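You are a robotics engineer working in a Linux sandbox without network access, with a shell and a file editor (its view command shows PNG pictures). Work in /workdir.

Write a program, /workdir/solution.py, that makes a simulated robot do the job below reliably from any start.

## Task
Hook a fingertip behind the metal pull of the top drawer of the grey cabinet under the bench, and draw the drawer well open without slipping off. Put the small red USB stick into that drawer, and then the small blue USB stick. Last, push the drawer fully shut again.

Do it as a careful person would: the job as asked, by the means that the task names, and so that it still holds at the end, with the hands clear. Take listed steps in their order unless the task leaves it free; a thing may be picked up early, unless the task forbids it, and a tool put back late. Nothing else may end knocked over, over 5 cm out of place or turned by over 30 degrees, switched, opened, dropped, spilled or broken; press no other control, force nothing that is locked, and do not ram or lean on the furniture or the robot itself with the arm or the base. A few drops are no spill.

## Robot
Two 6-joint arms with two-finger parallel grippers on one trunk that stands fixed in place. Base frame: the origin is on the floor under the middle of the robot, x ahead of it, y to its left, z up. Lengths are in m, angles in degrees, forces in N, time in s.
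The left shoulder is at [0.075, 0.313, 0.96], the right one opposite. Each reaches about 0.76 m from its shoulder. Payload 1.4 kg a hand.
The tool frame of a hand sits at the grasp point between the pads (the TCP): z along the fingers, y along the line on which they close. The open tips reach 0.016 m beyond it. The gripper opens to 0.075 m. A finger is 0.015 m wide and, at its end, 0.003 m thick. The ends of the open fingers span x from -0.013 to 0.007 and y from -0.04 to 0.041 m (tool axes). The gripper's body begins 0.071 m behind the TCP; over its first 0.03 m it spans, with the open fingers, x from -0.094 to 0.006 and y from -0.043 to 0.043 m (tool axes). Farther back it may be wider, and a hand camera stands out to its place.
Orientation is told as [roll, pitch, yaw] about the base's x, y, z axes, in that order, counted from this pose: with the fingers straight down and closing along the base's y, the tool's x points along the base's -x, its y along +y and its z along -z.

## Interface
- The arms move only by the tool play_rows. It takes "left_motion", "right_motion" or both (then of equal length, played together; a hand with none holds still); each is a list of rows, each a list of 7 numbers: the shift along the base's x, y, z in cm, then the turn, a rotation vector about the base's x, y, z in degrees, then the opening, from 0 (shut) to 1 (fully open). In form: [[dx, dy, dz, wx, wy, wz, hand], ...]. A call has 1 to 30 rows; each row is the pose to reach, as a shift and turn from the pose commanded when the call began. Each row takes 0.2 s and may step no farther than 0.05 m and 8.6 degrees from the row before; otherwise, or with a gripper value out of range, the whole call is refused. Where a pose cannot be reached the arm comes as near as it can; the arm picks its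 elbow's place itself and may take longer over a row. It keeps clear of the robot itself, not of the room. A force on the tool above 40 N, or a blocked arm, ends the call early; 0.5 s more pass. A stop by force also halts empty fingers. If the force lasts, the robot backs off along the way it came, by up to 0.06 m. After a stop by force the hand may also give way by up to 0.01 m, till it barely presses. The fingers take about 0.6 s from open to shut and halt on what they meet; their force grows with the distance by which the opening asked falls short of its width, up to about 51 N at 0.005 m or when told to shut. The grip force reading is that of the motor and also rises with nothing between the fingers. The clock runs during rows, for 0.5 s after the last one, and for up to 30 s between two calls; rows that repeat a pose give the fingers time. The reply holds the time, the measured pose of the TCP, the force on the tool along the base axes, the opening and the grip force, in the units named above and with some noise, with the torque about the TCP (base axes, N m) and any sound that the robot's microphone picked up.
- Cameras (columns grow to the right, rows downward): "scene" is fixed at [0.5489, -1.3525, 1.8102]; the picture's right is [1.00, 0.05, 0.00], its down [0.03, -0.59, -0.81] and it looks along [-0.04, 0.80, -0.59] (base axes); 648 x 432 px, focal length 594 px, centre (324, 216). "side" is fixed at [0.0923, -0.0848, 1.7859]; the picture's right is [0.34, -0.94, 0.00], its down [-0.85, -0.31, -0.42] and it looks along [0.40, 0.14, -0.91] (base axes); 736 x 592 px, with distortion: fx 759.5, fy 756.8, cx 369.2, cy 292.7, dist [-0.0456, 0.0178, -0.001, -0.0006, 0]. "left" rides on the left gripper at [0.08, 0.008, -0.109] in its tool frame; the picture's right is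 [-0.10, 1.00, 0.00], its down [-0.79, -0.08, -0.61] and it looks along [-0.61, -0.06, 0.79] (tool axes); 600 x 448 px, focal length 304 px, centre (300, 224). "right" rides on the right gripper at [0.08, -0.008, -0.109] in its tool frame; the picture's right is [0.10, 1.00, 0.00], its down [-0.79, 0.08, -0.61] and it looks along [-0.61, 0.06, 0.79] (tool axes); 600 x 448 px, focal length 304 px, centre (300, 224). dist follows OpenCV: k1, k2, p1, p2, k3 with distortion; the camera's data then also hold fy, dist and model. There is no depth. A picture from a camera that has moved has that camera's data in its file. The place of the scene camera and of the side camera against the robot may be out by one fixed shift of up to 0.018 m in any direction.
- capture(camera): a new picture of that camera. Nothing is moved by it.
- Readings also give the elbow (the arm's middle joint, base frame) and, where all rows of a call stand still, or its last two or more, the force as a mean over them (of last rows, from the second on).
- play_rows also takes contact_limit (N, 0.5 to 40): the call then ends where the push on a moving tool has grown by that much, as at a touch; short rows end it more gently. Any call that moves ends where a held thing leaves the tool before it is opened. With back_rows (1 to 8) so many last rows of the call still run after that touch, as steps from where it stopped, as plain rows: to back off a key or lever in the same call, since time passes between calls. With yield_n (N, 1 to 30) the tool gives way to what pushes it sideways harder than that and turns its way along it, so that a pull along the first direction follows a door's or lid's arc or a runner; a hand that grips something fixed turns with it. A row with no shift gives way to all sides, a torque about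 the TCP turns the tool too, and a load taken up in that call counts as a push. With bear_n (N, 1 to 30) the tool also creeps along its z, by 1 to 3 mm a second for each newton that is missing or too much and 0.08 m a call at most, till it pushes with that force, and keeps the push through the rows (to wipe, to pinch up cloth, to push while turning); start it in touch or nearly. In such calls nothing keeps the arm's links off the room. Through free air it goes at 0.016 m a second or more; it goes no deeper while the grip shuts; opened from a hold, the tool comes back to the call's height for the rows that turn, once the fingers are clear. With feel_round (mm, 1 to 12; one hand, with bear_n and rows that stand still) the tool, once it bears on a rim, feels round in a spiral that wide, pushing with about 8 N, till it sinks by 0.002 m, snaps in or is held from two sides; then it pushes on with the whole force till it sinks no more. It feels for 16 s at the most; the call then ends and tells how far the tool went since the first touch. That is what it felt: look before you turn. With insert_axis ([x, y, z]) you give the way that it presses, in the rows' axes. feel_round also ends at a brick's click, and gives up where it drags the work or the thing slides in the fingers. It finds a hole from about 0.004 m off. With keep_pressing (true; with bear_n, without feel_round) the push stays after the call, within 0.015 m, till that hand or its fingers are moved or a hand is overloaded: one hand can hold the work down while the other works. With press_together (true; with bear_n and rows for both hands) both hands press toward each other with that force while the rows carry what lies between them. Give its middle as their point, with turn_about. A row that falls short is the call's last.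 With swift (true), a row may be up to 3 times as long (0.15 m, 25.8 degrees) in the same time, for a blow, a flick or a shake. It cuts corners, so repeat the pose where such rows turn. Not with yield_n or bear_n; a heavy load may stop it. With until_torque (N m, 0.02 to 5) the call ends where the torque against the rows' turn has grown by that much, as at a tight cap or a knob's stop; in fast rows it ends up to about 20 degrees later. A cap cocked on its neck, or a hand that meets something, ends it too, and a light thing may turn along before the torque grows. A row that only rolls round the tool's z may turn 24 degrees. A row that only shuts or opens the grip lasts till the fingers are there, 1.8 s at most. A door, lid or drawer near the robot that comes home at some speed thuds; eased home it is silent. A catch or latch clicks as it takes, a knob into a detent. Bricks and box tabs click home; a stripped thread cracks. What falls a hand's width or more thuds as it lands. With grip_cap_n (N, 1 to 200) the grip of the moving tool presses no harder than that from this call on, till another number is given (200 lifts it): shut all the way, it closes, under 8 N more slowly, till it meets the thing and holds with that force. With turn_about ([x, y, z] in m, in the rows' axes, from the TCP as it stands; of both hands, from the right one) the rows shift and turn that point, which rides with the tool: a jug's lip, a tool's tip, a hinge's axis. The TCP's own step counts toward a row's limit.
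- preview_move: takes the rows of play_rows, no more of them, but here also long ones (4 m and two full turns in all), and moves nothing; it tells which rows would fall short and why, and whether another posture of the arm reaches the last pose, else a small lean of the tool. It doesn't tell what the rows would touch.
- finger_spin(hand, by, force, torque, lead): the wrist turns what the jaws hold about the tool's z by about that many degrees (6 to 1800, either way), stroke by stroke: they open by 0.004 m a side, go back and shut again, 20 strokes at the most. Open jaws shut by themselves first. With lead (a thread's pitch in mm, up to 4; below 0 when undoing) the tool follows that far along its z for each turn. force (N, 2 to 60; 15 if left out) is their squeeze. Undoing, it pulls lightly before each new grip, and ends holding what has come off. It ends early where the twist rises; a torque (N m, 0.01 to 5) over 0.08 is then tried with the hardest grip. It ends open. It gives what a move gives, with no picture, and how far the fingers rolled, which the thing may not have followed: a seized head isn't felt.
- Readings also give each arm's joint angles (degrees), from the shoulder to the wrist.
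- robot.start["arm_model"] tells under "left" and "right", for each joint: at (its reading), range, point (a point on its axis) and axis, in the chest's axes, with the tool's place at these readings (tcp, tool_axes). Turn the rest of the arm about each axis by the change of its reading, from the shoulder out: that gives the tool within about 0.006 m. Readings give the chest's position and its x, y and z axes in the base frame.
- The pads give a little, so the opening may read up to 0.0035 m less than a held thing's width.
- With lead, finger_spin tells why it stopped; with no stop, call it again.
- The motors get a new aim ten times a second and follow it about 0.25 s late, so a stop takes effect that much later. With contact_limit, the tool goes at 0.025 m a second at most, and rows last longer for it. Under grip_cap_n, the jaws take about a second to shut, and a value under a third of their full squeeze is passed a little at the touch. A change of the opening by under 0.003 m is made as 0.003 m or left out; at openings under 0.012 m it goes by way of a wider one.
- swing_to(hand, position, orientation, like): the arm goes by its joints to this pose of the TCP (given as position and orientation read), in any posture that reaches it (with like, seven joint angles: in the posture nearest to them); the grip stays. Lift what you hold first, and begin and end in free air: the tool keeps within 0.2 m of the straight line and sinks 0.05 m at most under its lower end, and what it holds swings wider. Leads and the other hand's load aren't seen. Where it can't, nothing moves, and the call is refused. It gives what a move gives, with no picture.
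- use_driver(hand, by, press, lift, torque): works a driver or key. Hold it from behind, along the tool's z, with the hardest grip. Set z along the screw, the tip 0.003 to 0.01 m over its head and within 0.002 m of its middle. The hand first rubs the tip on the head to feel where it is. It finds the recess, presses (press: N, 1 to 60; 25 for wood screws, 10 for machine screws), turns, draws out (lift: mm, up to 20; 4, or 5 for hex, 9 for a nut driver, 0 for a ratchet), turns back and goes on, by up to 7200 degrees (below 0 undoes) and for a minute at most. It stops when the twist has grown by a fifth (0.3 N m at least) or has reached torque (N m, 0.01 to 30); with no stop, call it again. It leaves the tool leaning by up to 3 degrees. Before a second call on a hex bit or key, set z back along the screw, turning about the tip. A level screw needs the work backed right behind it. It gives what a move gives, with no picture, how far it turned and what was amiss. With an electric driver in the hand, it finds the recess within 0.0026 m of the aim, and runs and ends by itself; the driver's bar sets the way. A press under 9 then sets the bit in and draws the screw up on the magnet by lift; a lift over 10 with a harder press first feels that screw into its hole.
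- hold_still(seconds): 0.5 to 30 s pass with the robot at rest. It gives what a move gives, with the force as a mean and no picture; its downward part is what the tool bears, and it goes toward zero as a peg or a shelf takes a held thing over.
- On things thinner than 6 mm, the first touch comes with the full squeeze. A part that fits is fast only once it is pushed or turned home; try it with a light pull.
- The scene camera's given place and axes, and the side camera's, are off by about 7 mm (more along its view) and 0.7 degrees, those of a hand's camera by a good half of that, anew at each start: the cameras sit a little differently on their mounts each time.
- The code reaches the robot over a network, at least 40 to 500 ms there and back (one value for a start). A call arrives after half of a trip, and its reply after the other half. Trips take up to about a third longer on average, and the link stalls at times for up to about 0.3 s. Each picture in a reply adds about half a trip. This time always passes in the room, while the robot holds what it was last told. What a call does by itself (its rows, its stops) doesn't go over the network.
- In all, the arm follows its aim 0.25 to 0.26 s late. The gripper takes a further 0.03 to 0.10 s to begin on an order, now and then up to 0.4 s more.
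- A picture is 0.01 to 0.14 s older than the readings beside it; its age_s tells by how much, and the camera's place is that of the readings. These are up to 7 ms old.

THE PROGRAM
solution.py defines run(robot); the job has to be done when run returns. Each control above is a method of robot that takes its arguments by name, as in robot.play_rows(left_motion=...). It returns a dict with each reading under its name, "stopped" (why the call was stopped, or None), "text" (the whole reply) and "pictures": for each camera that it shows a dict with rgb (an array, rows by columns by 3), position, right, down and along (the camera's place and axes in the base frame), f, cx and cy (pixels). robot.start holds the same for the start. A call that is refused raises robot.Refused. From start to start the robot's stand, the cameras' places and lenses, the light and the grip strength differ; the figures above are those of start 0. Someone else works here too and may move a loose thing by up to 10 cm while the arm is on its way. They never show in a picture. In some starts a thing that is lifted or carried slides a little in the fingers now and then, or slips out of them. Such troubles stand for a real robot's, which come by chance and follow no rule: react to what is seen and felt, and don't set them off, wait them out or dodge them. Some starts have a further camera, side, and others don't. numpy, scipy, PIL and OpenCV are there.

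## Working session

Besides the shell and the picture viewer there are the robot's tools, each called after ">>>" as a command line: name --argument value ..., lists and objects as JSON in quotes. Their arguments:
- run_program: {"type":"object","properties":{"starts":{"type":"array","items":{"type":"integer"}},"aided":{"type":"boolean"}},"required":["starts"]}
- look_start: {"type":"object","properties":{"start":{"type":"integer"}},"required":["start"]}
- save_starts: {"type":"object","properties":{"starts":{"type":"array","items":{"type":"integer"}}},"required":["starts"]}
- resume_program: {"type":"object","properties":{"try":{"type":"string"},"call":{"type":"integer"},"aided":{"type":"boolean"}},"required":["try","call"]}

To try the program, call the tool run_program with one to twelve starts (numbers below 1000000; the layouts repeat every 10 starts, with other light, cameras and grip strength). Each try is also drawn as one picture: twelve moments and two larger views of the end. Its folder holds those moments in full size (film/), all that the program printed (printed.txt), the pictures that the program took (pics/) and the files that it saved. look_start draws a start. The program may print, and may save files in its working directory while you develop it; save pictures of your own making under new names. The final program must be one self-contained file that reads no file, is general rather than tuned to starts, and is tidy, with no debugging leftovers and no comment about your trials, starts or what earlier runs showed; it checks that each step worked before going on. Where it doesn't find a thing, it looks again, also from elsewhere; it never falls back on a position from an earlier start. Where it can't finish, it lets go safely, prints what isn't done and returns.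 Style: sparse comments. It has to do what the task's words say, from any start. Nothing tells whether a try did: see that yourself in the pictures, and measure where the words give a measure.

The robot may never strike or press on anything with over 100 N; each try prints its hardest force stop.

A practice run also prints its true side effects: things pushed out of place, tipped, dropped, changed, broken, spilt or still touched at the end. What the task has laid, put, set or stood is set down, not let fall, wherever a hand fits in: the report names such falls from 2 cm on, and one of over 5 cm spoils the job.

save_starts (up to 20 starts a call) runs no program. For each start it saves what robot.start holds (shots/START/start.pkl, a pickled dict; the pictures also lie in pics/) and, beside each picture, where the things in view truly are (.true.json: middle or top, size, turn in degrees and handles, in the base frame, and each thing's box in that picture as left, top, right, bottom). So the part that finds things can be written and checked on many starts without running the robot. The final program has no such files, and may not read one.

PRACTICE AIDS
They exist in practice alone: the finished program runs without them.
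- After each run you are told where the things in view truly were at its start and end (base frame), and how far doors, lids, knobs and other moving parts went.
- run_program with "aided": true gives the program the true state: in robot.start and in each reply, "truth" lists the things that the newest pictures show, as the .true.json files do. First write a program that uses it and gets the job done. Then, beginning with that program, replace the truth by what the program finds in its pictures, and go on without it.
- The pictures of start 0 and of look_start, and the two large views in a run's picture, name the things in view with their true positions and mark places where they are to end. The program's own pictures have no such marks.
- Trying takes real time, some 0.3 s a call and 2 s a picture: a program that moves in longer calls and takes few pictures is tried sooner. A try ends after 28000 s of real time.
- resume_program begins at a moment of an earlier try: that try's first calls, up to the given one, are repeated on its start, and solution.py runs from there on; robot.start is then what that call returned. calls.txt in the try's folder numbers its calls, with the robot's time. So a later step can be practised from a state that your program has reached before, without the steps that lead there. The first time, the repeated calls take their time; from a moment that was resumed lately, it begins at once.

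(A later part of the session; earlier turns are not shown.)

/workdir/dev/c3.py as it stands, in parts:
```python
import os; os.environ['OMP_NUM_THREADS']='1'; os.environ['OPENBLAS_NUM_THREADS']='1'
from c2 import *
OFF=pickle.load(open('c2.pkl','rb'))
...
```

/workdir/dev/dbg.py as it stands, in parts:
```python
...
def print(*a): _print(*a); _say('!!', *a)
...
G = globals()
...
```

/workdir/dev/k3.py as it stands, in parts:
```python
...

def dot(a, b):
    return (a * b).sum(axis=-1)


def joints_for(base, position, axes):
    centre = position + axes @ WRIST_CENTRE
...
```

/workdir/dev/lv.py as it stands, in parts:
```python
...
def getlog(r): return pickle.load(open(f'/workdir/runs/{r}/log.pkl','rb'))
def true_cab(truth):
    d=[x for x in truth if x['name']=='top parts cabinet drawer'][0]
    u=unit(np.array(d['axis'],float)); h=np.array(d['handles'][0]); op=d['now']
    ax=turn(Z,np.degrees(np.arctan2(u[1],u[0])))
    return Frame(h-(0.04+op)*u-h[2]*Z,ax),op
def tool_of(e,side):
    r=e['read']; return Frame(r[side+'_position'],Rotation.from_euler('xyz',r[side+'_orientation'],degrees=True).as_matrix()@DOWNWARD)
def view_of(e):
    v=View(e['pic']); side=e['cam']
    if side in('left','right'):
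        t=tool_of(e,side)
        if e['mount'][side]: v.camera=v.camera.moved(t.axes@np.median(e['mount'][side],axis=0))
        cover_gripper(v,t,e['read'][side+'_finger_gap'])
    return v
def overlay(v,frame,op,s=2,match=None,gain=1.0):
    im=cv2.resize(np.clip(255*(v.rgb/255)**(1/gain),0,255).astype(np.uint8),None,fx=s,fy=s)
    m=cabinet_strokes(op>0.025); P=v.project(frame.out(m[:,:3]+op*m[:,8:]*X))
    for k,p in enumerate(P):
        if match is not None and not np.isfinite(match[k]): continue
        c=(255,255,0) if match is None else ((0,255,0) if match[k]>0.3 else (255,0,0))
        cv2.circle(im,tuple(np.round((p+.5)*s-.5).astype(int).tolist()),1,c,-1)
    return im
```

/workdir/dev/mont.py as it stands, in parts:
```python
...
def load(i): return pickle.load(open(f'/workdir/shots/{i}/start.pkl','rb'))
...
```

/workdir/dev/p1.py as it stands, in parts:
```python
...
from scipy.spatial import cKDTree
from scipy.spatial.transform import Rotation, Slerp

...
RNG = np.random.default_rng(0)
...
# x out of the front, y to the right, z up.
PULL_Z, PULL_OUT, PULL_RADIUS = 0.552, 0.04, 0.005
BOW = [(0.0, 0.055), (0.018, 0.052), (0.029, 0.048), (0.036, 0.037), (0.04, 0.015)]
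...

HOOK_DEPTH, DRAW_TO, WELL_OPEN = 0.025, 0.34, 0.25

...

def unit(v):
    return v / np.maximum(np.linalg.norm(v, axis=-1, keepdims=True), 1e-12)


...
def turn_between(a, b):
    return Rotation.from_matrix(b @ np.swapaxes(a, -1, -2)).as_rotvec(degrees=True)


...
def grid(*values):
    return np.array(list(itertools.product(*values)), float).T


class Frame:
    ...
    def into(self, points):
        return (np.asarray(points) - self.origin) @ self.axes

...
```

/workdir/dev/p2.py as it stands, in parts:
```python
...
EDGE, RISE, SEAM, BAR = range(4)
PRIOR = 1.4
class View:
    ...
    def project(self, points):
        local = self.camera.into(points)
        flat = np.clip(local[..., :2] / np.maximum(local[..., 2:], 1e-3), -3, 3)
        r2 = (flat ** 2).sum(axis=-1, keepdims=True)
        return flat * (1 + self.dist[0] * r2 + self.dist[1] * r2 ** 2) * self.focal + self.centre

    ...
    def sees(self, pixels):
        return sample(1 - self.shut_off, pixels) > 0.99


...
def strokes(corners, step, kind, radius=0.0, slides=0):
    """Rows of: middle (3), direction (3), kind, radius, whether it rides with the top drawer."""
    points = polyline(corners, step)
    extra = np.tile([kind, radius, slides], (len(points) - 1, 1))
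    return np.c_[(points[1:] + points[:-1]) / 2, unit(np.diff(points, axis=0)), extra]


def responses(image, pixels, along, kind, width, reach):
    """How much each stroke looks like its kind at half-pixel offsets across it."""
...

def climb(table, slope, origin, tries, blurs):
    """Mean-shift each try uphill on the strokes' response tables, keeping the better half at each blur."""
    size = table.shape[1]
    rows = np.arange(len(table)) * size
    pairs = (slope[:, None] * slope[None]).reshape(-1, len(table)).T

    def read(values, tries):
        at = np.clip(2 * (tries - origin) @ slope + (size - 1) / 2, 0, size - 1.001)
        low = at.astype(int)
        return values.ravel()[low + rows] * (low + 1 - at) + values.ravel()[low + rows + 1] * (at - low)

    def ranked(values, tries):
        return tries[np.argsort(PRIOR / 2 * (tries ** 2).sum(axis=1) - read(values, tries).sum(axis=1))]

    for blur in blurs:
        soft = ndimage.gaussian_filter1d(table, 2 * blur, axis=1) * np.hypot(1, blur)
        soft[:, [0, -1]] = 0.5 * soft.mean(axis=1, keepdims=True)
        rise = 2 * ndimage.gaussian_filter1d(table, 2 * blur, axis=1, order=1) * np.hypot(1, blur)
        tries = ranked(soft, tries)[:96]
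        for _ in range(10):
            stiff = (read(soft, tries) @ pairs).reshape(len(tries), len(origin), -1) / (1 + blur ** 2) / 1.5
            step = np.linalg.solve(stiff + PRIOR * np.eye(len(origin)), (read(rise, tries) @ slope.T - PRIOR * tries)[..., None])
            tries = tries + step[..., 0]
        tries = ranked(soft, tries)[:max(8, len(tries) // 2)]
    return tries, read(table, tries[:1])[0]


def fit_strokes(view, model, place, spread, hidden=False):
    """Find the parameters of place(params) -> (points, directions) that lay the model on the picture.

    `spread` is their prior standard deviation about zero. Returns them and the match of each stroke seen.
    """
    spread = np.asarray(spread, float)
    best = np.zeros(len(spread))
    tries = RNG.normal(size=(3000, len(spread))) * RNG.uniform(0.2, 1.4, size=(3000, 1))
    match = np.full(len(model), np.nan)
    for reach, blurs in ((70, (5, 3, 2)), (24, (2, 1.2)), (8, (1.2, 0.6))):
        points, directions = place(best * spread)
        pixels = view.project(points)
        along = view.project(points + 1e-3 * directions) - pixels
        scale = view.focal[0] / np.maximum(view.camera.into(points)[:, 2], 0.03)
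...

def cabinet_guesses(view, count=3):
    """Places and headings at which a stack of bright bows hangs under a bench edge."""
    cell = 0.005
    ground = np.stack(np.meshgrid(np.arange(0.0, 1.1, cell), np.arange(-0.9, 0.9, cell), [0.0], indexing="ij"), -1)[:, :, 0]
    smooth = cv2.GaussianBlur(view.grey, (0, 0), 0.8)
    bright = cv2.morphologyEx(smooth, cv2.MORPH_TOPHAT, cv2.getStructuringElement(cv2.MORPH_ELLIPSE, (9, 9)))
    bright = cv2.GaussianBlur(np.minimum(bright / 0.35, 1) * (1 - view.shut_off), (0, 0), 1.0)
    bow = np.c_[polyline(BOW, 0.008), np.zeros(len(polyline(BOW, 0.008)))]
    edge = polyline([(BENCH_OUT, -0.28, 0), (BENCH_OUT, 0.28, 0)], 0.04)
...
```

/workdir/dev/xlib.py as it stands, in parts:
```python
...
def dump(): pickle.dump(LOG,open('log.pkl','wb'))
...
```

View /workdir/view/a.png

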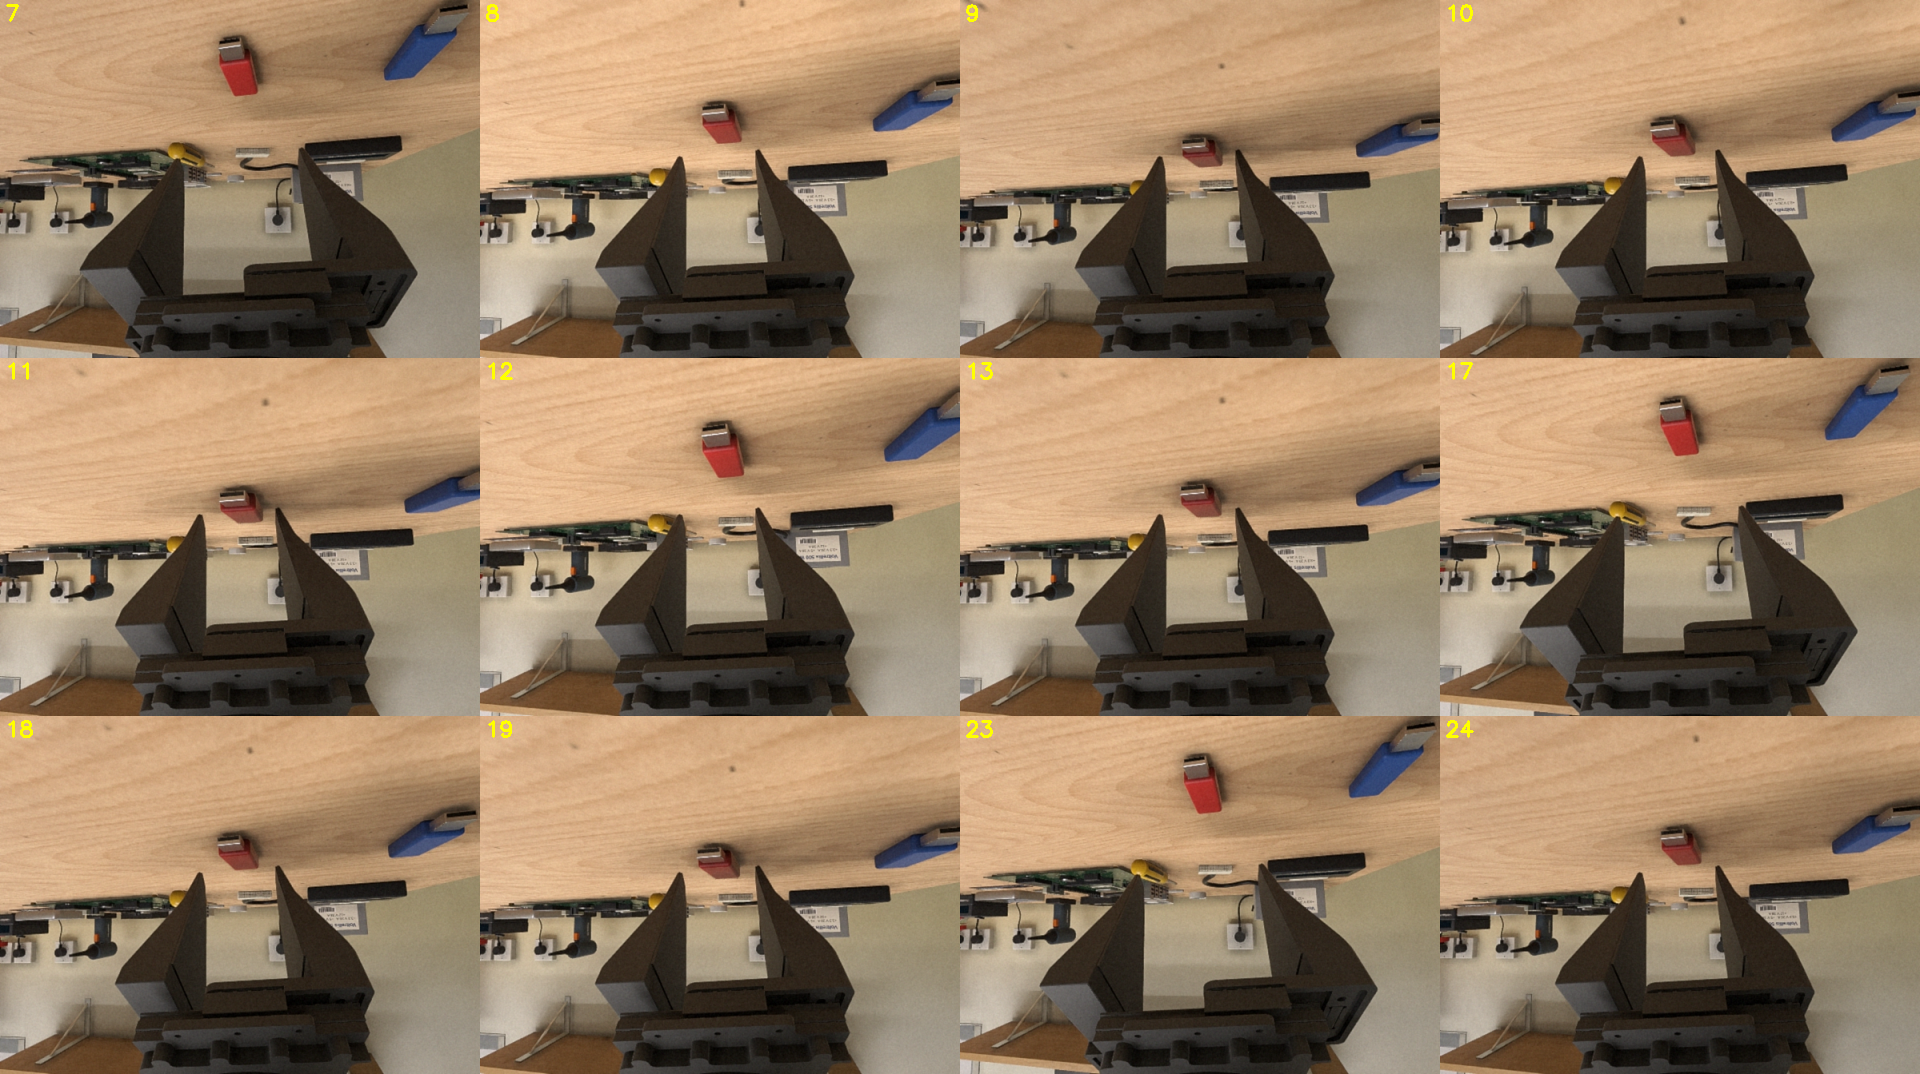

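```bash
cd /workdir/dev && awk '/Done: put the blue/{f=1} f' ../runs/012_start1/trace.txt | grep -v plan_view | cut -c1-150 | head -64
```

```text
!! Done: put the blue stick in
   plan_slide left n16/16 [[-34.0, 9.0, 107.0], [-25.0, 5.0, 90.0], [-25.0, 5.0, 90.0], [-26.0, 5.0, 90.0]] [0.6s]
   play 93 l t165.4 n13 p[ 334.1 -177.6  605.9] lag[ 2.7 -3.7  7.3][-0.6  0.1  0.5] F[-0.1, 1.8, 2.7] g0.0751 e48 [0.0s]
   play 94 l t168.0 n10 p[ 332.9 -167.2  540.4] lag[ 0.8 -0.4  4.1][ 0.  -0.4  0.5] F[-2.5, 5.0, 3.3] g0.0751 e39 [0.0s]
   play 95 l t172.6 n20 p[438.6 -59.  536.1] lag[-13.9  -9.2  -4. ][-0.7  1.5 -1. ] F[0.1, -5.2, -1.7] g0.0748 e43 [0.0s]
   play 96 l t177.2 n20 p[553.1  26.6 536.5] lag[-13.8 -21.3   0.2][-1.4  1.7 -4. ] F[-0.6, -5.4, -2.1] g0.0748 e35 [0.0s]
   play 97 l t179.0 n6 p[555.4  29.6 535.6] lag[-17.1 -24.   -0.7][-1.1  1.7 -3.7] F[-10.9, 2.2, 6.7] g0.0748 e33 [0.0s]
   play 98 l t180.7 n6 p[558.6  29.9 534.8] lag[-19.6 -29.4  -1.5][-0.8  1.4 -3.6] F[-11.5, -0.7, 5.0] g0.0748 e32 [0.0s]
   play 99 l t182.5 n6 p[561.8  30.  533.9] lag[-22.  -35.   -2.4][-0.5  1.  -4.1] F[-13.4, -1.5, 5.7] g0.0748 e30 [0.0s]
   play 100 l t184.3 n6 p[565.   29.1 532.6] lag[-24.4 -41.6  -3.7][-0.4  0.6 -4.7] F[-14.8, -1.1, 7.2] g0.0751 e28 [0.0s]
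   play 101 l t186.1 n6 p[567.6  28.4 531.8] lag[-27.4 -48.   -4.5][-0.2  0.4 -5.4] F[-14.9, -2.5, 4.6] g0.0751 e26 [0.0s]
   play 102 l t187.9 n6 p[569.6  27.7 530.8] lag[-31.  -54.3  -5.5][-0.1  0.4 -6. ] F[-14.3, -4.1, 4.8] g0.0751 e23 [0.0s]
   play 103 l t190.8 n12 p[553.4  15.9 529.6] lag[11.9 16.7 -1.2][ 1.3 -1.5  1.1] F[1.4, 3.1, -1.4] g0.0751 e29 [0.0s]
   play 104 l t193.9 n12 p[459.9  22.3 721.5] lag[-0.4  2.6 -8.2][ 0.7  0.4 -0.4] F[3.3, -3.6, -1.8] g0.0751 e60 [0.0s]
105 PIC 19 left ['view_front', 'look_from', 'look'] [0.0388, [0.635, 0.253, 0.52], [0.704, 0.203, 0.52]]
   fit_cabinet [0.6   0.078 0.558] [   4.6   -1.6 -132.7] op0.0024 q0.19 e-3 [0.1s]
   fit_cabinet [0.6   0.079 0.558] [   4.6   -1.6 -132.7] op0.0024 q0.19 e-3 [0.1s]
   fit_cabinet [0.6   0.079 0.558] [   4.6   -1.6 -132.7] op0.0024 q0.19 e-3 [0.1s]
!! Trouble: the cabinet is not seen where it was expected
   plan_slide left n2/2 [[-30.0, 20.0, 90.0]] [0.0s]
   play 106 l t197.0 n11 p[528.9  22.1 593.2] lag[ 1.2 -2.6  5.3][-0.3 -0.3  0. ] F[-1.7, 0.4, 3.3] g0.0751 e57 [0.0s]
   play 107 l t199.6 n10 p[543.3  37.7 534.5] lag[ 2.8 -3.8  7. ][-0.6 -0.8  0.1] F[-6.0, 2.0, 4.9] g0.0748 e44 [0.0s]
   play 108 l t201.4 n6 p[556.1  45.8 529.8] lag[ -6.1 -13.9   3.9][-1.1  0.6 -1.2] F[-7.4, 0.0, 6.0] g0.0748 e39 [0.0s]
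   play 109 l t203.2 n6 p[561.3  50.7 529.7] lag[ -6.5 -14.7   3.8][-1.1  0.6 -1.3] F[-8.1, 1.3, 6.4] g0.0748 e38 [0.0s]
   play 110 l t204.9 n6 p[563.4  50.8 528.8] lag[-10.  -20.3   2.9][-1.   0.4 -1.7] F[-10.2, 1.6, 5.2] g0.0748 e36 [0.0s]
   play 111 l t206.7 n6 p[566.1  50.1 527.7] lag[-12.9 -26.7   1.8][-0.9  0.1 -2.6] F[-12.0, 0.6, 6.0] g0.0748 e35 [0.0s]
   play 112 l t208.5 n6 p[568.3  49.3 526.5] lag[-16.4 -33.1   0.6][-0.8 -0.1 -3.3] F[-12.3, -0.6, 6.2] g0.0751 e33 [0.0s]
   play 113 l t211.1 n10 p[545.2  43.1 519.7] lag[ 5.  22.3 -6.8][ 1.8 -0.3  2.3] F[6.8, 0.5, -6.6] g0.0751 e37 [0.0s]
   play 114 l t214.1 n12 p[471.9  44.9 646.7] lag[-4.9  1.  -8.1][ 0.4  0.9 -0.5] F[-1.8, 1.6, 0.2] g0.0751 e45 [0.0s]
115 PIC 20 left ['view_front', 'look_from', 'look'] [0.0611, [0.621, 0.239, 0.52], [0.69, 0.189, 0.52]]
   fit_cabinet [0.599 0.061 0.576] [   4.     0.7 -132.8] op-0.0092 q0.19 e-1 [0.1s]
   fit_cabinet [0.599 0.061 0.576] [   4.     0.7 -132.8] op-0.0091 q0.19 e-1 [0.1s]
   fit_cabinet [0.599 0.061 0.576] [   4.     0.7 -132.8] op-0.0092 q0.19 e-1 [0.1s]
!! Trouble: the cabinet is not seen where it was expected
   plan_slide left n2/2 [[-30.0, 20.0, 90.0]] [0.0s]
   play 116 l t216.9 n9 p[531.6  22.7 593.8] lag[ 1.  -4.9  5.9][-0.3 -0.5 -0.2] F[-5.7, 3.0, 5.4] g0.0751 e57 [0.0s]
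   play 117 l t219.5 n10 p[544.4  28.7 537.3] lag[  0.8 -18.1  10.4][-1.3 -1.  -1.3] F[-5.9, 1.0, 7.3] g0.0748 e44 [0.0s]
   play 118 l t221.1 n5 p[546.5  35.7 533.6] lag[  2.6 -23.5  10.7][-1.9 -1.1 -2.1] F[-1.3, -3.2, 2.2] g0.0748 e47 [0.0s]
   play 119 l t222.9 n6 p[557.1  43.6 527.5] lag[ -5.1 -16.1   5.3][-1.   0.3 -1.3] F[-6.5, -0.2, 5.2] g0.0748 e38 [0.0s]
   play 120 l t224.6 n6 p[562.8  48.7 527.2] lag[ -5.  -16.7   5. ][-1.1  0.4 -1.4] F[-5.3, 0.1, 4.1] g0.0748 e37 [0.0s]
   play 121 l t226.4 n6 p[565.4  49.6 526.3] lag[ -8.  -21.5   4.1][-1.1  0.1 -1.7] F[-9.9, 0.4, 5.7] g0.0748 e35 [0.0s]
   play 122 l t228.2 n6 p[568.1  49.1 525. ] lag[-10.9 -27.7   2.8][-0.8 -0.1 -2.5] F[-9.5, -2.0, 3.9] g0.0748 e34 [0.0s]
   play 123 l t230.0 n6 p[569.5  48.8 524.3] lag[-15.2 -33.6   2.1][-0.6 -0.2 -3.1] F[-12.6, -1.2, 5.6] g0.0748 e32 [0.0s]
   play 124 l t231.8 n6 p[572.2  47.8 523. ] lag[-18.1 -40.3   0.8][-0.4 -0.3 -4. ] F[-14.1, -1.6, 6.7] g0.0751 e30 [0.0s]
   play 125 l t234.3 n10 p[550.8  40.8 517.8] lag[ 6.7 21.5 -5.2][ 1.5 -0.7  2.5] F[6.1, 0.8, -4.4] g0.0751 e34 [0.0s]
   play 126 l t237.4 n12 p[454.7  62.4 666.5] lag[ -3.9   4.2 -10.2][0.1 0.7 0.8] F[3.7, -3.0, -4.0] g0.0751 e48 [0.0s]
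127 PIC 21 left ['view_front', 'look_from', 'look'] [0.0331, [0.641, 0.259, 0.52], [0.71, 0.209, 0.52]]
   fit_cabinet [0.588 0.065 0.567] [   5.6    2.6 -134.4] op-0.0019 q0.31 e40 [0.1s]
   fit_cabinet [0.588 0.065 0.567] [   5.6    2.6 -134.4] op-0.0019 q0.31 e41 [0.1s]
   fit_cabinet [0.587 0.065 0.567] [   5.6    2.6 -134.4] op-0.0104 q0.32 e41 [0.1s]
   adopt [0.577 0.068 0.554] [0.0s]
!! Done: shut the drawer
   play 128 l t243.6 n26 p[250.4 400.5 980. ] lag[ 0.3  0.6 -0.1][0.2 0.7 0.1] F[3.6, 0.2, 1.5] g0.0751 e95 [0.0s]
```

```bash
cd /workdir/dev && mkdir -p old && cp p1.py p2.py p2b.py k3.py p3.py p4.py dbg.py old/ && cat >> c3.py <<'EOF'
  out={}
  for w in V:
      fr=w['g'].moved(w['x'][:3]/1e3,w['x'][3:],w['piv']); out[w['key']]=(fr.out([-0.004,0,0]),fr.axes)
  pickle.dump(out,open('c3.pkl','wb'))
EOF
python3 c3.py | tail -1
python3 - <<'EOF'
import re
s=open('/workdir/dev/p1.py').read()
a=s.index("PULL_Z, PULL_OUT"); b=s.index("STICK = ")
s=s[:a]+'''PULL_Z, PULL_OUT, PULL_RADIUS = 0.552, 0.044, 0.005
BOW = [(0.0, 0.056), (0.022, 0.053), (0.035, 0.048), (0.041, 0.037), (PULL_OUT, 0.015)]
BOW = BOW + [(x, -y) for x, y in BOW[::-1]]
DRAWERS, PITCH, FRONT_TOP, FRONT_HALF, FRONT_THICK = 6, 0.0965, 0.597, 0.1575, 0.015
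CASE_HALF, CASE_TOP = 0.1805, 0.619
TRAY_HALF, TRAY_WALL, TRAY_FLOOR, TRAY_RIM = 0.14, 0.0044, 0.516, 0.572
BENCH_OUT, BENCH_UNDER, BENCH_TOP, BENCH_END = 0.0575, 0.71, 0.74, -0.32
FURNITURE = [((-0.7, BENCH_OUT), (BENCH_END, 1.5), (BENCH_UNDER, BENCH_TOP)),
             ((-0.7, 0.035), (-0.3, 1.5), (0.665, BENCH_UNDER)),
             ((-0.01, 0.035), (-0.29, -0.25), (0, BENCH_UNDER)),
             ((-0.5, 0), (-CASE_HALF, CASE_HALF), (0, CASE_TOP))]
'''+s[b:]
s=s.replace("0.025, 0.34, 0.25","0.025, 0.36, 0.25")
open('/workdir/dev/p1.py','w').write(s)

s=open('/workdir/dev/p2.py').read()
a=s.index("def climb("); b=s.index("def cabinet_guesses")
s=s[:a]+'''def climb(table, slope, origin, tries, blurs):
    """Mean-shift the tries uphill on the strokes' response tables. Returns the distinct peaks, the best first."""
    size = table.shape[1]
    rows = np.arange(len(table)) * size
    pairs = (slope[:, None] * slope[None]).reshape(-1, len(table)).T

    def read(values, tries):
        at = np.clip(2 * (tries - origin) @ slope + (size - 1) / 2, 0, size - 1.001)
        low = at.astype(int)
        return values.ravel()[low + rows] * (low + 1 - at) + values.ravel()[low + rows + 1] * (at - low)

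    def ranked(values, tries):
        return tries[np.argsort(PRIOR / 2 * dot(tries, tries) - read(values, tries).sum(axis=1))]

    for blur in blurs:
        soft = ndimage.gaussian_filter1d(table, 2 * blur, axis=1) * np.hypot(1, blur)
        soft[:, [0, -1]] = 0.5 * soft.mean(axis=1, keepdims=True)
        rise = 2 * ndimage.gaussian_filter1d(table, 2 * blur, axis=1, order=1) * np.hypot(1, blur)
        tries = ranked(soft, tries)[:150]
        for _ in range(10):
            stiff = (read(soft, tries) @ pairs).reshape(len(tries), len(origin), -1) / (1 + blur ** 2) / 1.5
            pull = read(rise, tries) @ slope.T - PRIOR * tries
            tries = tries + np.linalg.solve(stiff + PRIOR * np.eye(len(origin)), pull[..., None])[..., 0]
        tries = ranked(soft, tries)
        apart = cdist(tries @ slope, tries @ slope) / np.sqrt(len(table))
        tries = tries[~np.triu(apart < blur, 1).any(axis=0)]
    return tries, read(table, tries[:1])[0]


def fit_strokes(view, model, place, spread, hidden=False):
    """Find the parameters of place(params) -> (points, directions) that lay the model on the picture.

    `spread` is their prior standard deviation about zero. Returns them and the match of each stroke seen.
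    """
    def refine(centre, scatter, reach, blurs):
        points, directions = place(centre * spread)
        pixels = view.project(points)
        along = view.project(points + 1e-3 * directions) - pixels
        scale = view.focal[0] / np.maximum(view.camera.into(points)[:, 2], 0.03)
        seen = view.sees(pixels) & (np.linalg.norm(along, axis=1) > 2e-4 * scale) & np.logical_not(hidden)
        match = np.full(len(model), np.nan)
        if seen.sum() < 12:
            return [centre], match
        pixels, along = pixels[seen], unit(along[seen])
        slope = np.array([dot(view.project(place((centre + nudge) * spread)[0][seen]) - pixels, along[:, ::-1] * [-1, 1])
                          for nudge in 0.01 * np.eye(len(spread))]) / 0.01
        table = responses(view.grey, pixels, along, model[seen, 6], np.minimum((model[:, 7] * scale)[seen], 25), reach)
        tries = centre + RNG.normal(size=(len(scatter), len(spread))) * scatter[:, None]
        peaks, match[seen] = climb(table, slope, centre, tries, blurs)
        return peaks, match

    fits = []
    for rough in refine(np.zeros(len(spread)), np.linspace(0, 1.5, 3000), 70, (5, 3, 2))[0][:5]:
        closer = refine(rough, np.linspace(0, 0.4, 40), 24, (3, 2, 1.2))[0][0]
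        peaks, match = refine(closer, np.linspace(0, 0.1, 8), 8, (1.2, 0.6))
        fits.append((peaks[0], match))
    best, match = max(fits, key=lambda fit: evidence(fit[1]) - PRIOR / 2 * dot(fit[0], fit[0]))
    return best * spread, match


def quality(match):
    return np.nansum(match) / (np.isfinite(match).sum() + 10)


def evidence(match):
    return np.nansum(match - 0.2)


def drawer_boxes(opening):
    """The top drawer's front, bottom and two sides."""
    under = FRONT_TOP - PITCH
    return [((opening - FRONT_THICK - TRAY_WALL, opening), (-FRONT_HALF, FRONT_HALF), (under, FRONT_TOP)),
            ((-0.1, opening), (-TRAY_HALF, TRAY_HALF), (under, TRAY_FLOOR)),
            ((-0.1, opening), (-TRAY_HALF - TRAY_WALL, -TRAY_HALF), (under, TRAY_RIM)),
            ((-0.1, opening), (TRAY_HALF, TRAY_HALF + TRAY_WALL), (under, TRAY_RIM))]


def cabinet_strokes(opening):
    drawn = opening > 0.012
    parts = [strokes([(0, -CASE_HALF, CASE_TOP), (0, CASE_HALF, CASE_TOP)], 0.015, EDGE),
             strokes([(BENCH_OUT, -0.3, BENCH_UNDER), (BENCH_OUT, 0.4, BENCH_UNDER)], 0.015, EDGE)]
    for k in range(DRAWERS):
        top, pull, step = FRONT_TOP - k * PITCH, PULL_Z - k * PITCH, 0.008 + 0.004 * k
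        border = EDGE if drawn and k == 0 else SEAM
        parts.append(strokes([(x, y, pull) for x, y in BOW[2:-2]], step / 2, BAR, PULL_RADIUS, k == 0))
        parts.append(strokes([(0, -FRONT_HALF, top), (0, FRONT_HALF, top)], step, border, 0.001))
        for side in (-1, 1):
            parts.append(strokes([(0, side * FRONT_HALF, z) for z in (top, top - PITCH)], step, border, 0.0007))
            parts.append(strokes([(0, side * CASE_HALF, z) for z in (top, top - PITCH)], step, EDGE))
    if drawn:
        front = grid((-FRONT_THICK, 0.001), (-FRONT_HALF, FRONT_HALF), [FRONT_TOP - 0.003]).T
        parts += [strokes(front[[0, 2, 3, 1]], 0.005, EDGE, 0, 1), strokes(front[:2], 0.005, RISE, 0, 1)]
        rim = grid((-0.03, -0.33), [TRAY_HALF + TRAY_WALL], [TRAY_RIM]).T
        corner = grid((-0.33, -0.03), [TRAY_HALF], [TRAY_FLOOR]).T
        for line in (rim, corner):
            parts += [strokes(line, 0.008, RISE, 0, 1), strokes(line[::-1] * [1, -1, 1], 0.008, RISE, 0, 1)]
    return np.concatenate(parts)


def hidden_by(boxes, eye, points, grown):
    hidden = np.zeros(points.shape[:-1], bool)
    for box in boxes:
        share = (np.array(box) + [-grown, grown] - eye[:, None]) / (points - eye + 1e-9)[..., None]
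        hidden |= np.maximum(share.min(axis=-1).max(axis=-1), 0) < np.minimum(share.max(axis=-1).min(axis=-1), 1)
    return hidden


def fit_cabinet(view, frame, opening, pivot, shift, degrees, slide=1e-4):
    """Refine the cabinet's frame and the drawer's opening within the given doubts."""
    model = cabinet_strokes(opening)

    def place(x):
        moved = frame.moved(x[:3], x[3:6], pivot)
        return moved.out(model[:, :3] + (opening + x[6]) * model[:, 8:] * X), model[:, 3:6] @ moved.axes.T

    hidden = hidden_by(FURNITURE + drawer_boxes(opening), frame.into(view.camera.origin),
                       frame.into(place(np.zeros(7))[0]), -0.002)
    x, match = fit_strokes(view, model, place, np.r_[shift * np.ones(3), degrees * np.ones(3), slide], hidden)
    return frame.moved(x[:3], x[3:6], pivot), opening + x[6], match


'''+s[b:]
open('/workdir/dev/p2.py','w').write(s)
s=open('/workdir/dev/p1.py').read()
s=s.replace("from scipy.spatial.transform","from scipy.spatial.distance import cdist\nfrom scipy.spatial.transform")
s=s.replace("def unit(v):","def dot(a, b):\n    return (a * b).sum(axis=-1)\n\n\ndef unit(v):")
open('/workdir/dev/p1.py','w').write(s)
s=open('/workdir/dev/k3.py').read()
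s=s.replace("def dot(a, b):\n    return (a * b).sum(axis=-1)\n\n\n","")
open('/workdir/dev/k3.py','w').write(s)
s=open('/workdir/dev/lv.py').read()
s="import os; os.environ['OMP_NUM_THREADS']='1'; os.environ['OPENBLAS_NUM_THREADS']='1'\n"+s.replace("(0.04+op)","(PULL_OUT+op)").replace("cabinet_strokes(op>0.025)","cabinet_strokes(op)")
open('/workdir/dev/lv.py','w').write(s)
EOF
sh build.sh; cat > c4.py <<'EOF'
from lv import *
import time
C=pickle.load(open('c3.pkl','rb')); rng=np.random.default_rng(int(sys.argv[1])); R=[]; t0=time.time()
for r in ['013_start%d'%s for s in (0,1,2,3,5)]:
    for k,e in enumerate(getlog(r)):
        if (r,k) not in C: continue
        v=view_of(e); f,op=true_cab(e['truth']); t=tool_of(e,e['cam']); G=Frame(*C[r,k])
        f=f.moved(rng.normal(size=3)*[.01,.01,0]); o=op+(rng.normal()*.012 if op>.1 else 0)
        g,o,m=fit_cabinet(v,f,o,t.origin,0.015,3,0.012 if op>.1 else .004)
        c=np.array([op/2,0,.55]); d=np.linalg.norm(g.out(c)-G.out(c))*1e3; a=np.linalg.norm(turn_between(g.axes,G.axes))
        R.append((op>.1,d,a,(o-op)*1e3,quality(m),evidence(m)))
        if d>6 or a>1.5 or abs(o-op)>.005: print(r[-1],k,'op%.2f'%op,np.array(R[-1][1:]).round(2),'eye',G.into(v.camera.origin).round(2),'ref e%.0f'%evidence(fit_cabinet(v,G,op,t.origin,.001,.2)[2]))
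R=np.array(R)
for o in(0,1): x=R[R[:,0]==o][:,1:]; print(len(x),np.percentile(x,[5,50,95],axis=0).round(2).tolist())
print((time.time()-t0)/len(R))
EOF
python3 c4.py 0 > a.txt & python3 c4.py 1 > b.txt; wait; cat a.txt b.txt
```

```text
[-0.853 -0.042  0.181 -0.08   0.133 -0.013] [1.48  2.16  1.279 0.292 0.262 0.221] [ 0.15  -0.235  0.136 -0.007  0.071 -0.012] [1.141 1.471 1.192 0.16  0.228 0.185]
0 16 op0.30 [  1.46   0.47 -13.36   0.6  141.12] eye [ 0.26 -0.16  0.9 ] ref e130
0 17 op0.30 [  1.65   0.3  -13.47   0.58 134.45] eye [ 0.21 -0.19  0.88] ref e114
0 18 op0.30 [22.7   3.11 -9.21  0.43 64.63] eye [ 0.27 -0.05  0.97] ref e93
0 19 op0.30 [  1.71   0.7  -15.55   0.6   87.79] eye [ 0.33 -0.01  0.83] ref e72
0 20 op0.30 [35.33  1.89 15.84  0.41 61.35] eye [ 0.27 -0.04  0.95] ref e86
0 21 op0.30 [  0.78   0.61 -13.66   0.57 131.73] eye [ 0.23 -0.05  1.02] ref e112
0 22 op0.30 [  0.67   0.36 -13.9    0.63 129.61] eye [ 0.26 -0.15  0.96] ref e110
0 23 op0.30 [39.29  0.58 24.82  0.5  93.91] eye [ 0.28 -0.04  0.93] ref e79
0 24 op0.30 [  1.73   0.3  -14.14   0.49 119.31] eye [ 0.36 -0.13  0.92] ref e114
0 25 op0.30 [  1.39   0.69 -12.7    0.62 107.78] eye [ 0.3  -0.04  0.92] ref e83
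0 26 op0.30 [  0.95   0.73 -13.69   0.54  89.14] eye [0.34 0.05 0.88] ref e79
0 27 op0.30 [  0.42   0.41 -15.16   0.56 119.92] eye [ 0.31 -0.08  0.95] ref e108
0 28 op0.30 [  1.61   0.25 -13.36   0.53 132.06] eye [ 0.35 -0.2   0.99] ref e122
0 29 op0.30 [  1.45   0.35 -13.     0.55  96.76] eye [0.24 0.02 0.94] ref e86
0 30 op0.30 [ 7.08  1.31  6.86  0.44 72.1 ] eye [0.3  0.13 0.85] ref e67
0 31 op0.30 [  0.83   0.48 -12.08   0.53  84.68] eye [0.27 0.04 0.87] ref e85
0 32 op0.30 [  1.79   0.09 -13.05   0.6   94.43] eye [ 0.19 -0.07  0.89] ref e79
0 33 op0.30 [37.2   0.68 22.67  0.56 76.26] eye [0.22 0.05 0.91] ref e57
0 34 op0.30 [  1.11   0.46 -15.49   0.54 106.06] eye [0.26 0.09 0.96] ref e96
1 15 op0.00 [20.14  1.51  1.19  0.35 23.12] eye [ 0.09 -0.13  0.63] ref e32
1 16 op0.30 [  1.32   0.34 -13.22   0.51 112.48] eye [ 0.27 -0.14  0.9 ] ref e100
1 17 op0.30 [  1.22   0.16 -13.68   0.63 146.55] eye [ 0.2  -0.18  0.87] ref e128
1 18 op0.30 [  1.63   0.96 -15.6    0.58 100.92] eye [ 0.24 -0.02  0.93] ref e84
1 19 op0.30 [  2.58   0.95 -12.28   0.63  71.64] eye [0.28 0.   0.84] ref e44
1 20 op0.30 [  2.17   1.05 -12.52   0.58 105.8 ] eye [0.24 0.01 0.99] ref e92
1 21 op0.30 [ 27.8    2.58  13.38   0.52 104.37] eye [ 0.2  -0.02  0.98] ref e90
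1 22 op0.30 [  2.45   0.52 -12.04   0.53 107.36] eye [ 0.24 -0.14  0.96] ref e90
1 23 op0.30 [  2.09   0.82 -12.33   0.55 114.66] eye [ 0.25 -0.03  0.99] ref e89
1 24 op0.30 [  1.54   0.54 -11.8    0.5  114.48] eye [ 0.35 -0.13  0.92] ref e107
1 25 op0.30 [26.95  1.89 12.77  0.62 93.27] eye [ 0.22 -0.    0.92] ref e70
1 26 op0.30 [  2.31   0.83 -14.46   0.52  99.78] eye [0.35 0.06 0.85] ref e87
1 28 op0.30 [  5.19   0.67 -13.05   0.55 146.27] eye [ 0.35 -0.2   0.98] ref e116
1 29 op0.30 [  2.16   0.78 -12.57   0.54  95.46] eye [0.24 0.06 0.94] ref e87
1 30 op0.30 [  1.7    1.17 -14.15   0.43  74.82] eye [0.26 0.13 0.89] ref e79
1 32 op0.30 [  2.32   0.83 -12.14   0.59  86.86] eye [ 0.25 -0.06  0.86] ref e70
1 33 op0.30 [  6.17   2.61 -13.16   0.48  71.14] eye [0.21 0.1  0.91] ref e65
1 34 op0.30 [21.59  0.77  6.2   0.44 75.72] eye [0.27 0.09 0.97] ref e94
2 16 op0.29 [  2.24   0.55 -13.69   0.62 109.17] eye [ 0.26 -0.11  0.93] ref e103
2 17 op0.29 [  1.88   0.36 -15.56   0.55  98.89] eye [ 0.24 -0.16  0.89] ref e108
2 18 op0.29 [  0.71   0.53 -15.03   0.58 117.91] eye [ 0.3  -0.01  0.95] ref e107
2 20 op0.29 [27.17  1.81  1.51  0.48 77.84] eye [0.19 0.09 0.88] ref e28
2 21 op0.29 [ 1.05  0.35  8.1   0.54 73.35] eye [ 0.27 -0.03  0.82] ref e72
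2 22 op0.29 [  0.45   0.39 -16.53   0.54  96.15] eye [0.24 0.09 0.87] ref e89
2 23 op0.29 [  1.05   0.41 -14.49   0.51 111.9 ] eye [0.31 0.15 0.91] ref e89
2 24 op0.29 [  1.77   0.52 -13.71   0.54  70.09] eye [0.27 0.05 0.84] ref e63
2 25 op0.29 [  1.24   0.76 -14.26   0.57  76.98] eye [0.19 0.   0.94] ref e78
2 26 op0.29 [  0.88   0.44 -14.7    0.54  81.34] eye [0.28 0.02 0.84] ref e69
2 28 op0.29 [  0.82   0.53 -15.26   0.62 128.02] eye [ 0.29 -0.05  0.96] ref e109
2 30 op0.29 [  2.     0.44 -13.     0.48  89.86] eye [0.2  0.14 0.87] ref e86
2 31 op0.29 [  0.31   0.44 -14.91   0.62  94.19] eye [ 0.27 -0.07  0.89] ref e80
2 32 op0.29 [  0.48   0.37 -15.01   0.56 133.89] eye [0.28 0.09 0.96] ref e118
2 33 op0.29 [  0.85   0.55 -14.38   0.56 120.89] eye [0.28 0.09 0.93] ref e109
2 34 op0.29 [  1.9    0.51 -15.01   0.51  86.82] eye [ 0.36 -0.06  0.87] ref e77
3 19 op0.31 [  1.9    0.44 -13.1    0.6  155.54] eye [ 0.29 -0.16  0.89] ref e140
3 20 op0.31 [  3.77   0.42 -11.71   0.66  96.78] eye [ 0.33 -0.03  0.83] ref e72
3 22 op0.31 [  2.17   0.38 -13.04   0.59 117.97] eye [ 0.2  -0.06  0.94] ref e99
3 23 op0.31 [  1.83   0.47 -13.     0.59 112.5 ] eye [ 0.21 -0.05  0.98] ref e100
3 24 op0.31 [  3.46   0.64 -12.51   0.62  78.23] eye [ 0.3  -0.02  0.84] ref e57
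3 25 op0.31 [19.92  2.29  3.76  0.55 91.01] eye [ 0.26 -0.05  1.  ] ref e97
3 26 op0.31 [  1.97   0.19 -12.12   0.55  96.71] eye [ 0.26 -0.1   0.86] ref e96
3 28 op0.31 [  1.84   0.23 -13.3    0.59 149.5 ] eye [ 0.33 -0.19  0.94] ref e134
3 29 op0.31 [  0.61   0.34 -13.93   0.56 131.86] eye [ 0.33 -0.12  0.92] ref e119
3 30 op0.31 [  2.54   0.27 -16.33   0.54  80.16] eye [0.23 0.09 0.85] ref e83
3 31 op0.31 [  3.73   1.96 -11.11   0.5   83.34] eye [0.23 0.07 0.87] ref e77
3 32 op0.31 [  0.59   0.53 -14.34   0.56  90.35] eye [ 0.23 -0.07  0.96] ref e81
3 33 op0.31 [  1.63   0.44 -14.03   0.57  90.95] eye [0.27 0.01 0.86] ref e85
3 34 op0.31 [11.73  1.47 -3.53  0.56 63.13] eye [0.2  0.1  0.84] ref e54
3 36 op0.31 [  0.81   0.26 -13.83   0.57  80.81] eye [0.19 0.07 0.88] ref e69
3 37 op0.31 [  1.46   0.25 -13.53   0.62 105.82] eye [ 0.2  -0.17  0.89] ref e85
5 17 op0.28 [  0.97   0.81 -13.98   0.56 132.66] eye [0.36 0.09 0.99] ref e108
5 18 op0.28 [  2.56   0.6  -24.84   0.56  62.1 ] eye [ 0.17 -0.11  0.79] ref e43
5 21 op0.28 [  0.58   0.84 -12.72   0.46  88.65] eye [0.36 0.09 0.92] ref e76
5 22 op0.28 [  0.37   0.38 -15.07   0.56  95.8 ] eye [0.26 0.02 0.91] ref e86
5 23 op0.28 [35.75  1.31 21.46  0.51 74.04] eye [0.21 0.04 0.87] ref e66
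5 24 op0.28 [ 1.7   0.94 -9.55  0.55 78.39] eye [0.22 0.05 0.86] ref e57
5 25 op0.28 [  0.41   0.51 -13.76   0.55 108.21] eye [ 0.37 -0.13  0.84] ref e101
5 26 op0.28 [  7.     1.13 -15.7    0.49  79.07] eye [0.2  0.15 0.9 ] ref e74
5 27 op0.28 [  0.57   0.14 -18.25   0.6  118.07] eye [0.21 0.17 0.97] ref e110
5 28 op0.28 [  3.57   1.11 -11.82   0.56  63.7 ] eye [ 0.13 -0.03  0.84] ref e53
5 29 op0.28 [  9.22   2.49 -13.76   0.58  60.37] eye [0.16 0.03 0.85] ref e38
5 30 op0.28 [  1.38   0.39 -16.95   0.59 101.47] eye [0.21 0.11 0.93] ref e84
5 33 op0.28 [11.25  2.65 -3.81  0.52 50.25] eye [0.15 0.02 0.84] ref e51
81 [[0.45, 0.05, -1.16, 0.43, 46.02], [1.08, 0.16, -0.12, 0.56, 141.86], [3.6, 0.53, 1.82, 0.66, 183.65]]
95 [[0.44, 0.19, -15.89, 0.45, 62.82], [1.73, 0.52, -13.04, 0.55, 95.8], [27.36, 2.35, 12.96, 0.62, 136.45]]
0.14580917900258844
0 14 op0.00 [ 5.19  1.59  0.04  0.52 46.79] eye [ 0.13 -0.14  0.64] ref e47
0 16 op0.30 [  1.45   0.47 -13.36   0.61 141.79] eye [ 0.26 -0.16  0.9 ] ref e130
0 17 op0.30 [  1.62   0.29 -13.53   0.57 130.15] eye [ 0.21 -0.19  0.88] ref e114
0 18 op0.30 [  0.97   0.79 -21.38   0.59 105.  ] eye [ 0.27 -0.05  0.97] ref e93
0 19 op0.30 [  1.66   0.7  -15.39   0.6   87.64] eye [ 0.33 -0.01  0.83] ref e72
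0 20 op0.30 [35.32  1.88  9.11  0.41 60.44] eye [ 0.27 -0.04  0.95] ref e86
0 21 op0.30 [  0.83   0.67 -13.64   0.59 131.04] eye [ 0.23 -0.05  1.02] ref e112
0 22 op0.30 [21.92  2.21  6.54  0.47 86.76] eye [ 0.26 -0.15  0.96] ref e110
0 23 op0.30 [45.1   0.43 30.24  0.53 96.39] eye [ 0.28 -0.04  0.93] ref e79
0 24 op0.30 [  1.75   0.35 -14.05   0.5  119.31] eye [ 0.36 -0.13  0.92] ref e114
0 25 op0.30 [  1.21   0.68 -12.84   0.62 107.41] eye [ 0.3  -0.04  0.92] ref e83
0 26 op0.30 [  1.24   0.6  -14.36   0.55  89.16] eye [0.34 0.05 0.88] ref e79
0 27 op0.30 [  0.46   0.44 -15.26   0.57 116.77] eye [ 0.31 -0.08  0.95] ref e108
0 28 op0.30 [  1.84   0.27 -13.18   0.53 135.58] eye [ 0.35 -0.2   0.99] ref e122
0 29 op0.30 [  1.84   0.46 -12.84   0.55  97.78] eye [0.24 0.02 0.94] ref e86
0 30 op0.30 [  1.67   0.38 -16.01   0.44  72.51] eye [0.3  0.13 0.85] ref e67
0 32 op0.30 [  2.04   0.12 -12.79   0.6   93.88] eye [ 0.19 -0.07  0.89] ref e79
0 33 op0.30 [34.6   0.99 19.77  0.55 75.67] eye [0.22 0.05 0.91] ref e57
0 34 op0.30 [  0.94   0.4  -15.21   0.54 104.54] eye [0.26 0.09 0.96] ref e96
1 15 op0.00 [11.18  1.89  1.09  0.35 23.05] eye [ 0.09 -0.13  0.63] ref e32
1 16 op0.30 [  1.33   0.37 -13.14   0.51 113.64] eye [ 0.27 -0.14  0.9 ] ref e100
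1 17 op0.30 [  1.25   0.13 -13.59   0.62 145.93] eye [ 0.2  -0.18  0.87] ref e128
1 18 op0.30 [ 1.64  1.   34.46  0.58 94.71] eye [ 0.24 -0.02  0.93] ref e84
1 19 op0.30 [  2.38   0.93 -12.83   0.63  70.98] eye [0.28 0.   0.84] ref e44
1 20 op0.30 [ 2.27  1.16 18.23  0.55 95.64] eye [0.24 0.01 0.99] ref e92
1 21 op0.30 [  1.94   1.21 -12.55   0.56 111.57] eye [ 0.2  -0.02  0.98] ref e90
1 22 op0.30 [  2.36   0.52 -12.17   0.53 107.07] eye [ 0.24 -0.14  0.96] ref e90
1 23 op0.30 [29.39  2.29 15.52  0.5  86.39] eye [ 0.25 -0.03  0.99] ref e89
1 24 op0.30 [  1.89   0.6  -11.42   0.5  117.95] eye [ 0.35 -0.13  0.92] ref e107
1 25 op0.30 [  1.96   0.97 -13.19   0.59  96.45] eye [ 0.22 -0.    0.92] ref e70
1 26 op0.30 [  2.45   0.76 -14.77   0.54 100.52] eye [0.35 0.06 0.85] ref e87
1 27 op0.30 [  0.52   0.51 -14.96   0.58 122.35] eye [ 0.32 -0.09  0.95] ref e111
1 28 op0.30 [  5.14   0.67 -13.06   0.55 145.4 ] eye [ 0.35 -0.2   0.98] ref e116
1 29 op0.30 [  2.19   0.77 -12.56   0.55  97.41] eye [0.24 0.06 0.94] ref e87
1 32 op0.30 [  2.51   0.86 -11.94   0.59  87.11] eye [ 0.25 -0.06  0.86] ref e70
1 33 op0.30 [  1.83   1.26 -13.33   0.47  68.33] eye [0.21 0.1  0.91] ref e65
1 34 op0.30 [34.31  0.82 34.78  0.44 73.73] eye [0.27 0.09 0.97] ref e94
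2 17 op0.29 [  1.42   0.35 -15.92   0.59 102.84] eye [ 0.24 -0.16  0.89] ref e108
2 18 op0.29 [  0.7    0.53 -15.01   0.58 118.81] eye [ 0.3  -0.01  0.95] ref e107
2 20 op0.29 [  3.43   1.26 -12.63   0.51  68.59] eye [0.19 0.09 0.88] ref e28
2 21 op0.29 [ 1.12  0.34 16.71  0.54 74.24] eye [ 0.27 -0.03  0.82] ref e72
2 22 op0.29 [  0.48   0.39 -16.52   0.55  95.85] eye [0.24 0.09 0.87] ref e89
2 23 op0.29 [  1.02   0.4  -14.51   0.47 106.82] eye [0.31 0.15 0.91] ref e89
2 24 op0.29 [  1.87   0.56 -13.52   0.53  69.6 ] eye [0.27 0.05 0.84] ref e63
2 25 op0.29 [  1.16   0.71 -14.29   0.57  78.08] eye [0.19 0.   0.94] ref e78
2 26 op0.29 [  0.88   0.5  -14.49   0.52  80.97] eye [0.28 0.02 0.84] ref e69
2 27 op0.29 [ 1.58  0.45 -5.94  0.59 96.27] eye [ 0.29 -0.01  0.89] ref e94
2 28 op0.29 [  0.89   0.53 -15.34   0.62 127.48] eye [ 0.29 -0.05  0.96] ref e109
2 29 op0.29 [  3.5    0.86 -11.15   0.48  61.32] eye [0.22 0.1  0.82] ref e59
2 31 op0.29 [  0.25   0.53 -14.7    0.62  93.94] eye [ 0.27 -0.07  0.89] ref e80
2 32 op0.29 [  0.59   0.38 -14.9    0.55 132.66] eye [0.28 0.09 0.96] ref e118
2 33 op0.29 [  0.76   0.54 -14.51   0.55 121.14] eye [0.28 0.09 0.93] ref e109
2 34 op0.29 [  2.03   0.53 -14.91   0.52  86.1 ] eye [ 0.36 -0.06  0.87] ref e77
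3 19 op0.31 [  1.89   0.48 -13.06   0.62 152.67] eye [ 0.29 -0.16  0.89] ref e140
3 20 op0.31 [ 3.25  0.42  9.32  0.61 75.76] eye [ 0.33 -0.03  0.83] ref e72
3 22 op0.31 [  2.16   0.42 -13.06   0.6  116.77] eye [ 0.2  -0.06  0.94] ref e99
3 24 op0.31 [  3.34   0.65 -12.69   0.62  79.41] eye [ 0.3  -0.02  0.84] ref e57
3 25 op0.31 [  2.21   0.67 -13.53   0.61 114.44] eye [ 0.26 -0.05  1.  ] ref e97
3 26 op0.31 [  1.87   0.21 -15.19   0.55  96.95] eye [ 0.26 -0.1   0.86] ref e96
3 28 op0.31 [  2.23   0.28 -12.9    0.58 153.12] eye [ 0.33 -0.19  0.94] ref e134
3 29 op0.31 [  0.88   0.29 -13.72   0.56 132.58] eye [ 0.33 -0.12  0.92] ref e119
3 30 op0.31 [ 5.02  0.69  5.09  0.55 83.43] eye [0.23 0.09 0.85] ref e83
3 31 op0.31 [  4.05   1.96 -10.74   0.5   82.57] eye [0.23 0.07 0.87] ref e77
3 32 op0.31 [  1.07   0.54 -13.5    0.56  95.97] eye [ 0.23 -0.07  0.96] ref e81
3 33 op0.31 [  1.63   0.42 -14.07   0.56  93.21] eye [0.27 0.01 0.86] ref e85
3 34 op0.31 [17.    1.81  0.94  0.56 64.  ] eye [0.2  0.1  0.84] ref e54
3 36 op0.31 [  0.8    0.25 -13.85   0.58  81.32] eye [0.19 0.07 0.88] ref e69
3 37 op0.31 [  1.53   0.24 -13.4    0.61 106.64] eye [ 0.2  -0.17  0.89] ref e85
5 16 op0.28 [  6.55   0.33 -19.06   0.62  96.27] eye [ 0.25 -0.11  0.9 ] ref e94
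5 17 op0.28 [17.3   1.38  4.33  0.41 79.1 ] eye [0.36 0.09 0.99] ref e108
5 18 op0.28 [  3.36   0.55 -25.58   0.56  61.7 ] eye [ 0.17 -0.11  0.79] ref e43
5 21 op0.28 [  0.85   0.96 -12.21   0.46  87.76] eye [0.36 0.09 0.92] ref e76
5 22 op0.28 [  0.37   0.38 -15.04   0.55  92.98] eye [0.26 0.02 0.91] ref e86
5 23 op0.28 [  4.61   1.71 -10.37   0.5   69.87] eye [0.21 0.04 0.87] ref e66
5 24 op0.28 [ 1.8   1.   -9.45  0.54 77.92] eye [0.22 0.05 0.86] ref e57
5 25 op0.28 [  0.38   0.47 -13.85   0.55 108.46] eye [ 0.37 -0.13  0.84] ref e101
5 26 op0.28 [  0.48   0.17 -14.34   0.53  83.79] eye [0.2  0.15 0.9 ] ref e74
5 27 op0.28 [  0.71   0.14 -18.39   0.6  117.54] eye [0.21 0.17 0.97] ref e110
5 29 op0.28 [  5.14   2.13 -10.41   0.6   64.18] eye [0.16 0.03 0.85] ref e38
5 30 op0.28 [  1.13   0.3  -17.06   0.61  98.67] eye [0.21 0.11 0.93] ref e84
5 33 op0.28 [  4.1    1.38 -11.89   0.55  57.31] eye [0.15 0.02 0.84] ref e51
81 [[0.42, 0.05, -1.15, 0.44, 45.26], [1.12, 0.17, -0.2, 0.56, 141.93], [3.19, 0.5, 1.82, 0.66, 183.66]]
95 [[0.47, 0.19, -16.68, 0.46, 62.52], [1.8, 0.53, -12.84, 0.55, 95.64], [24.16, 1.83, 17.16, 0.62, 137.44]]
0.14489613744345578
```

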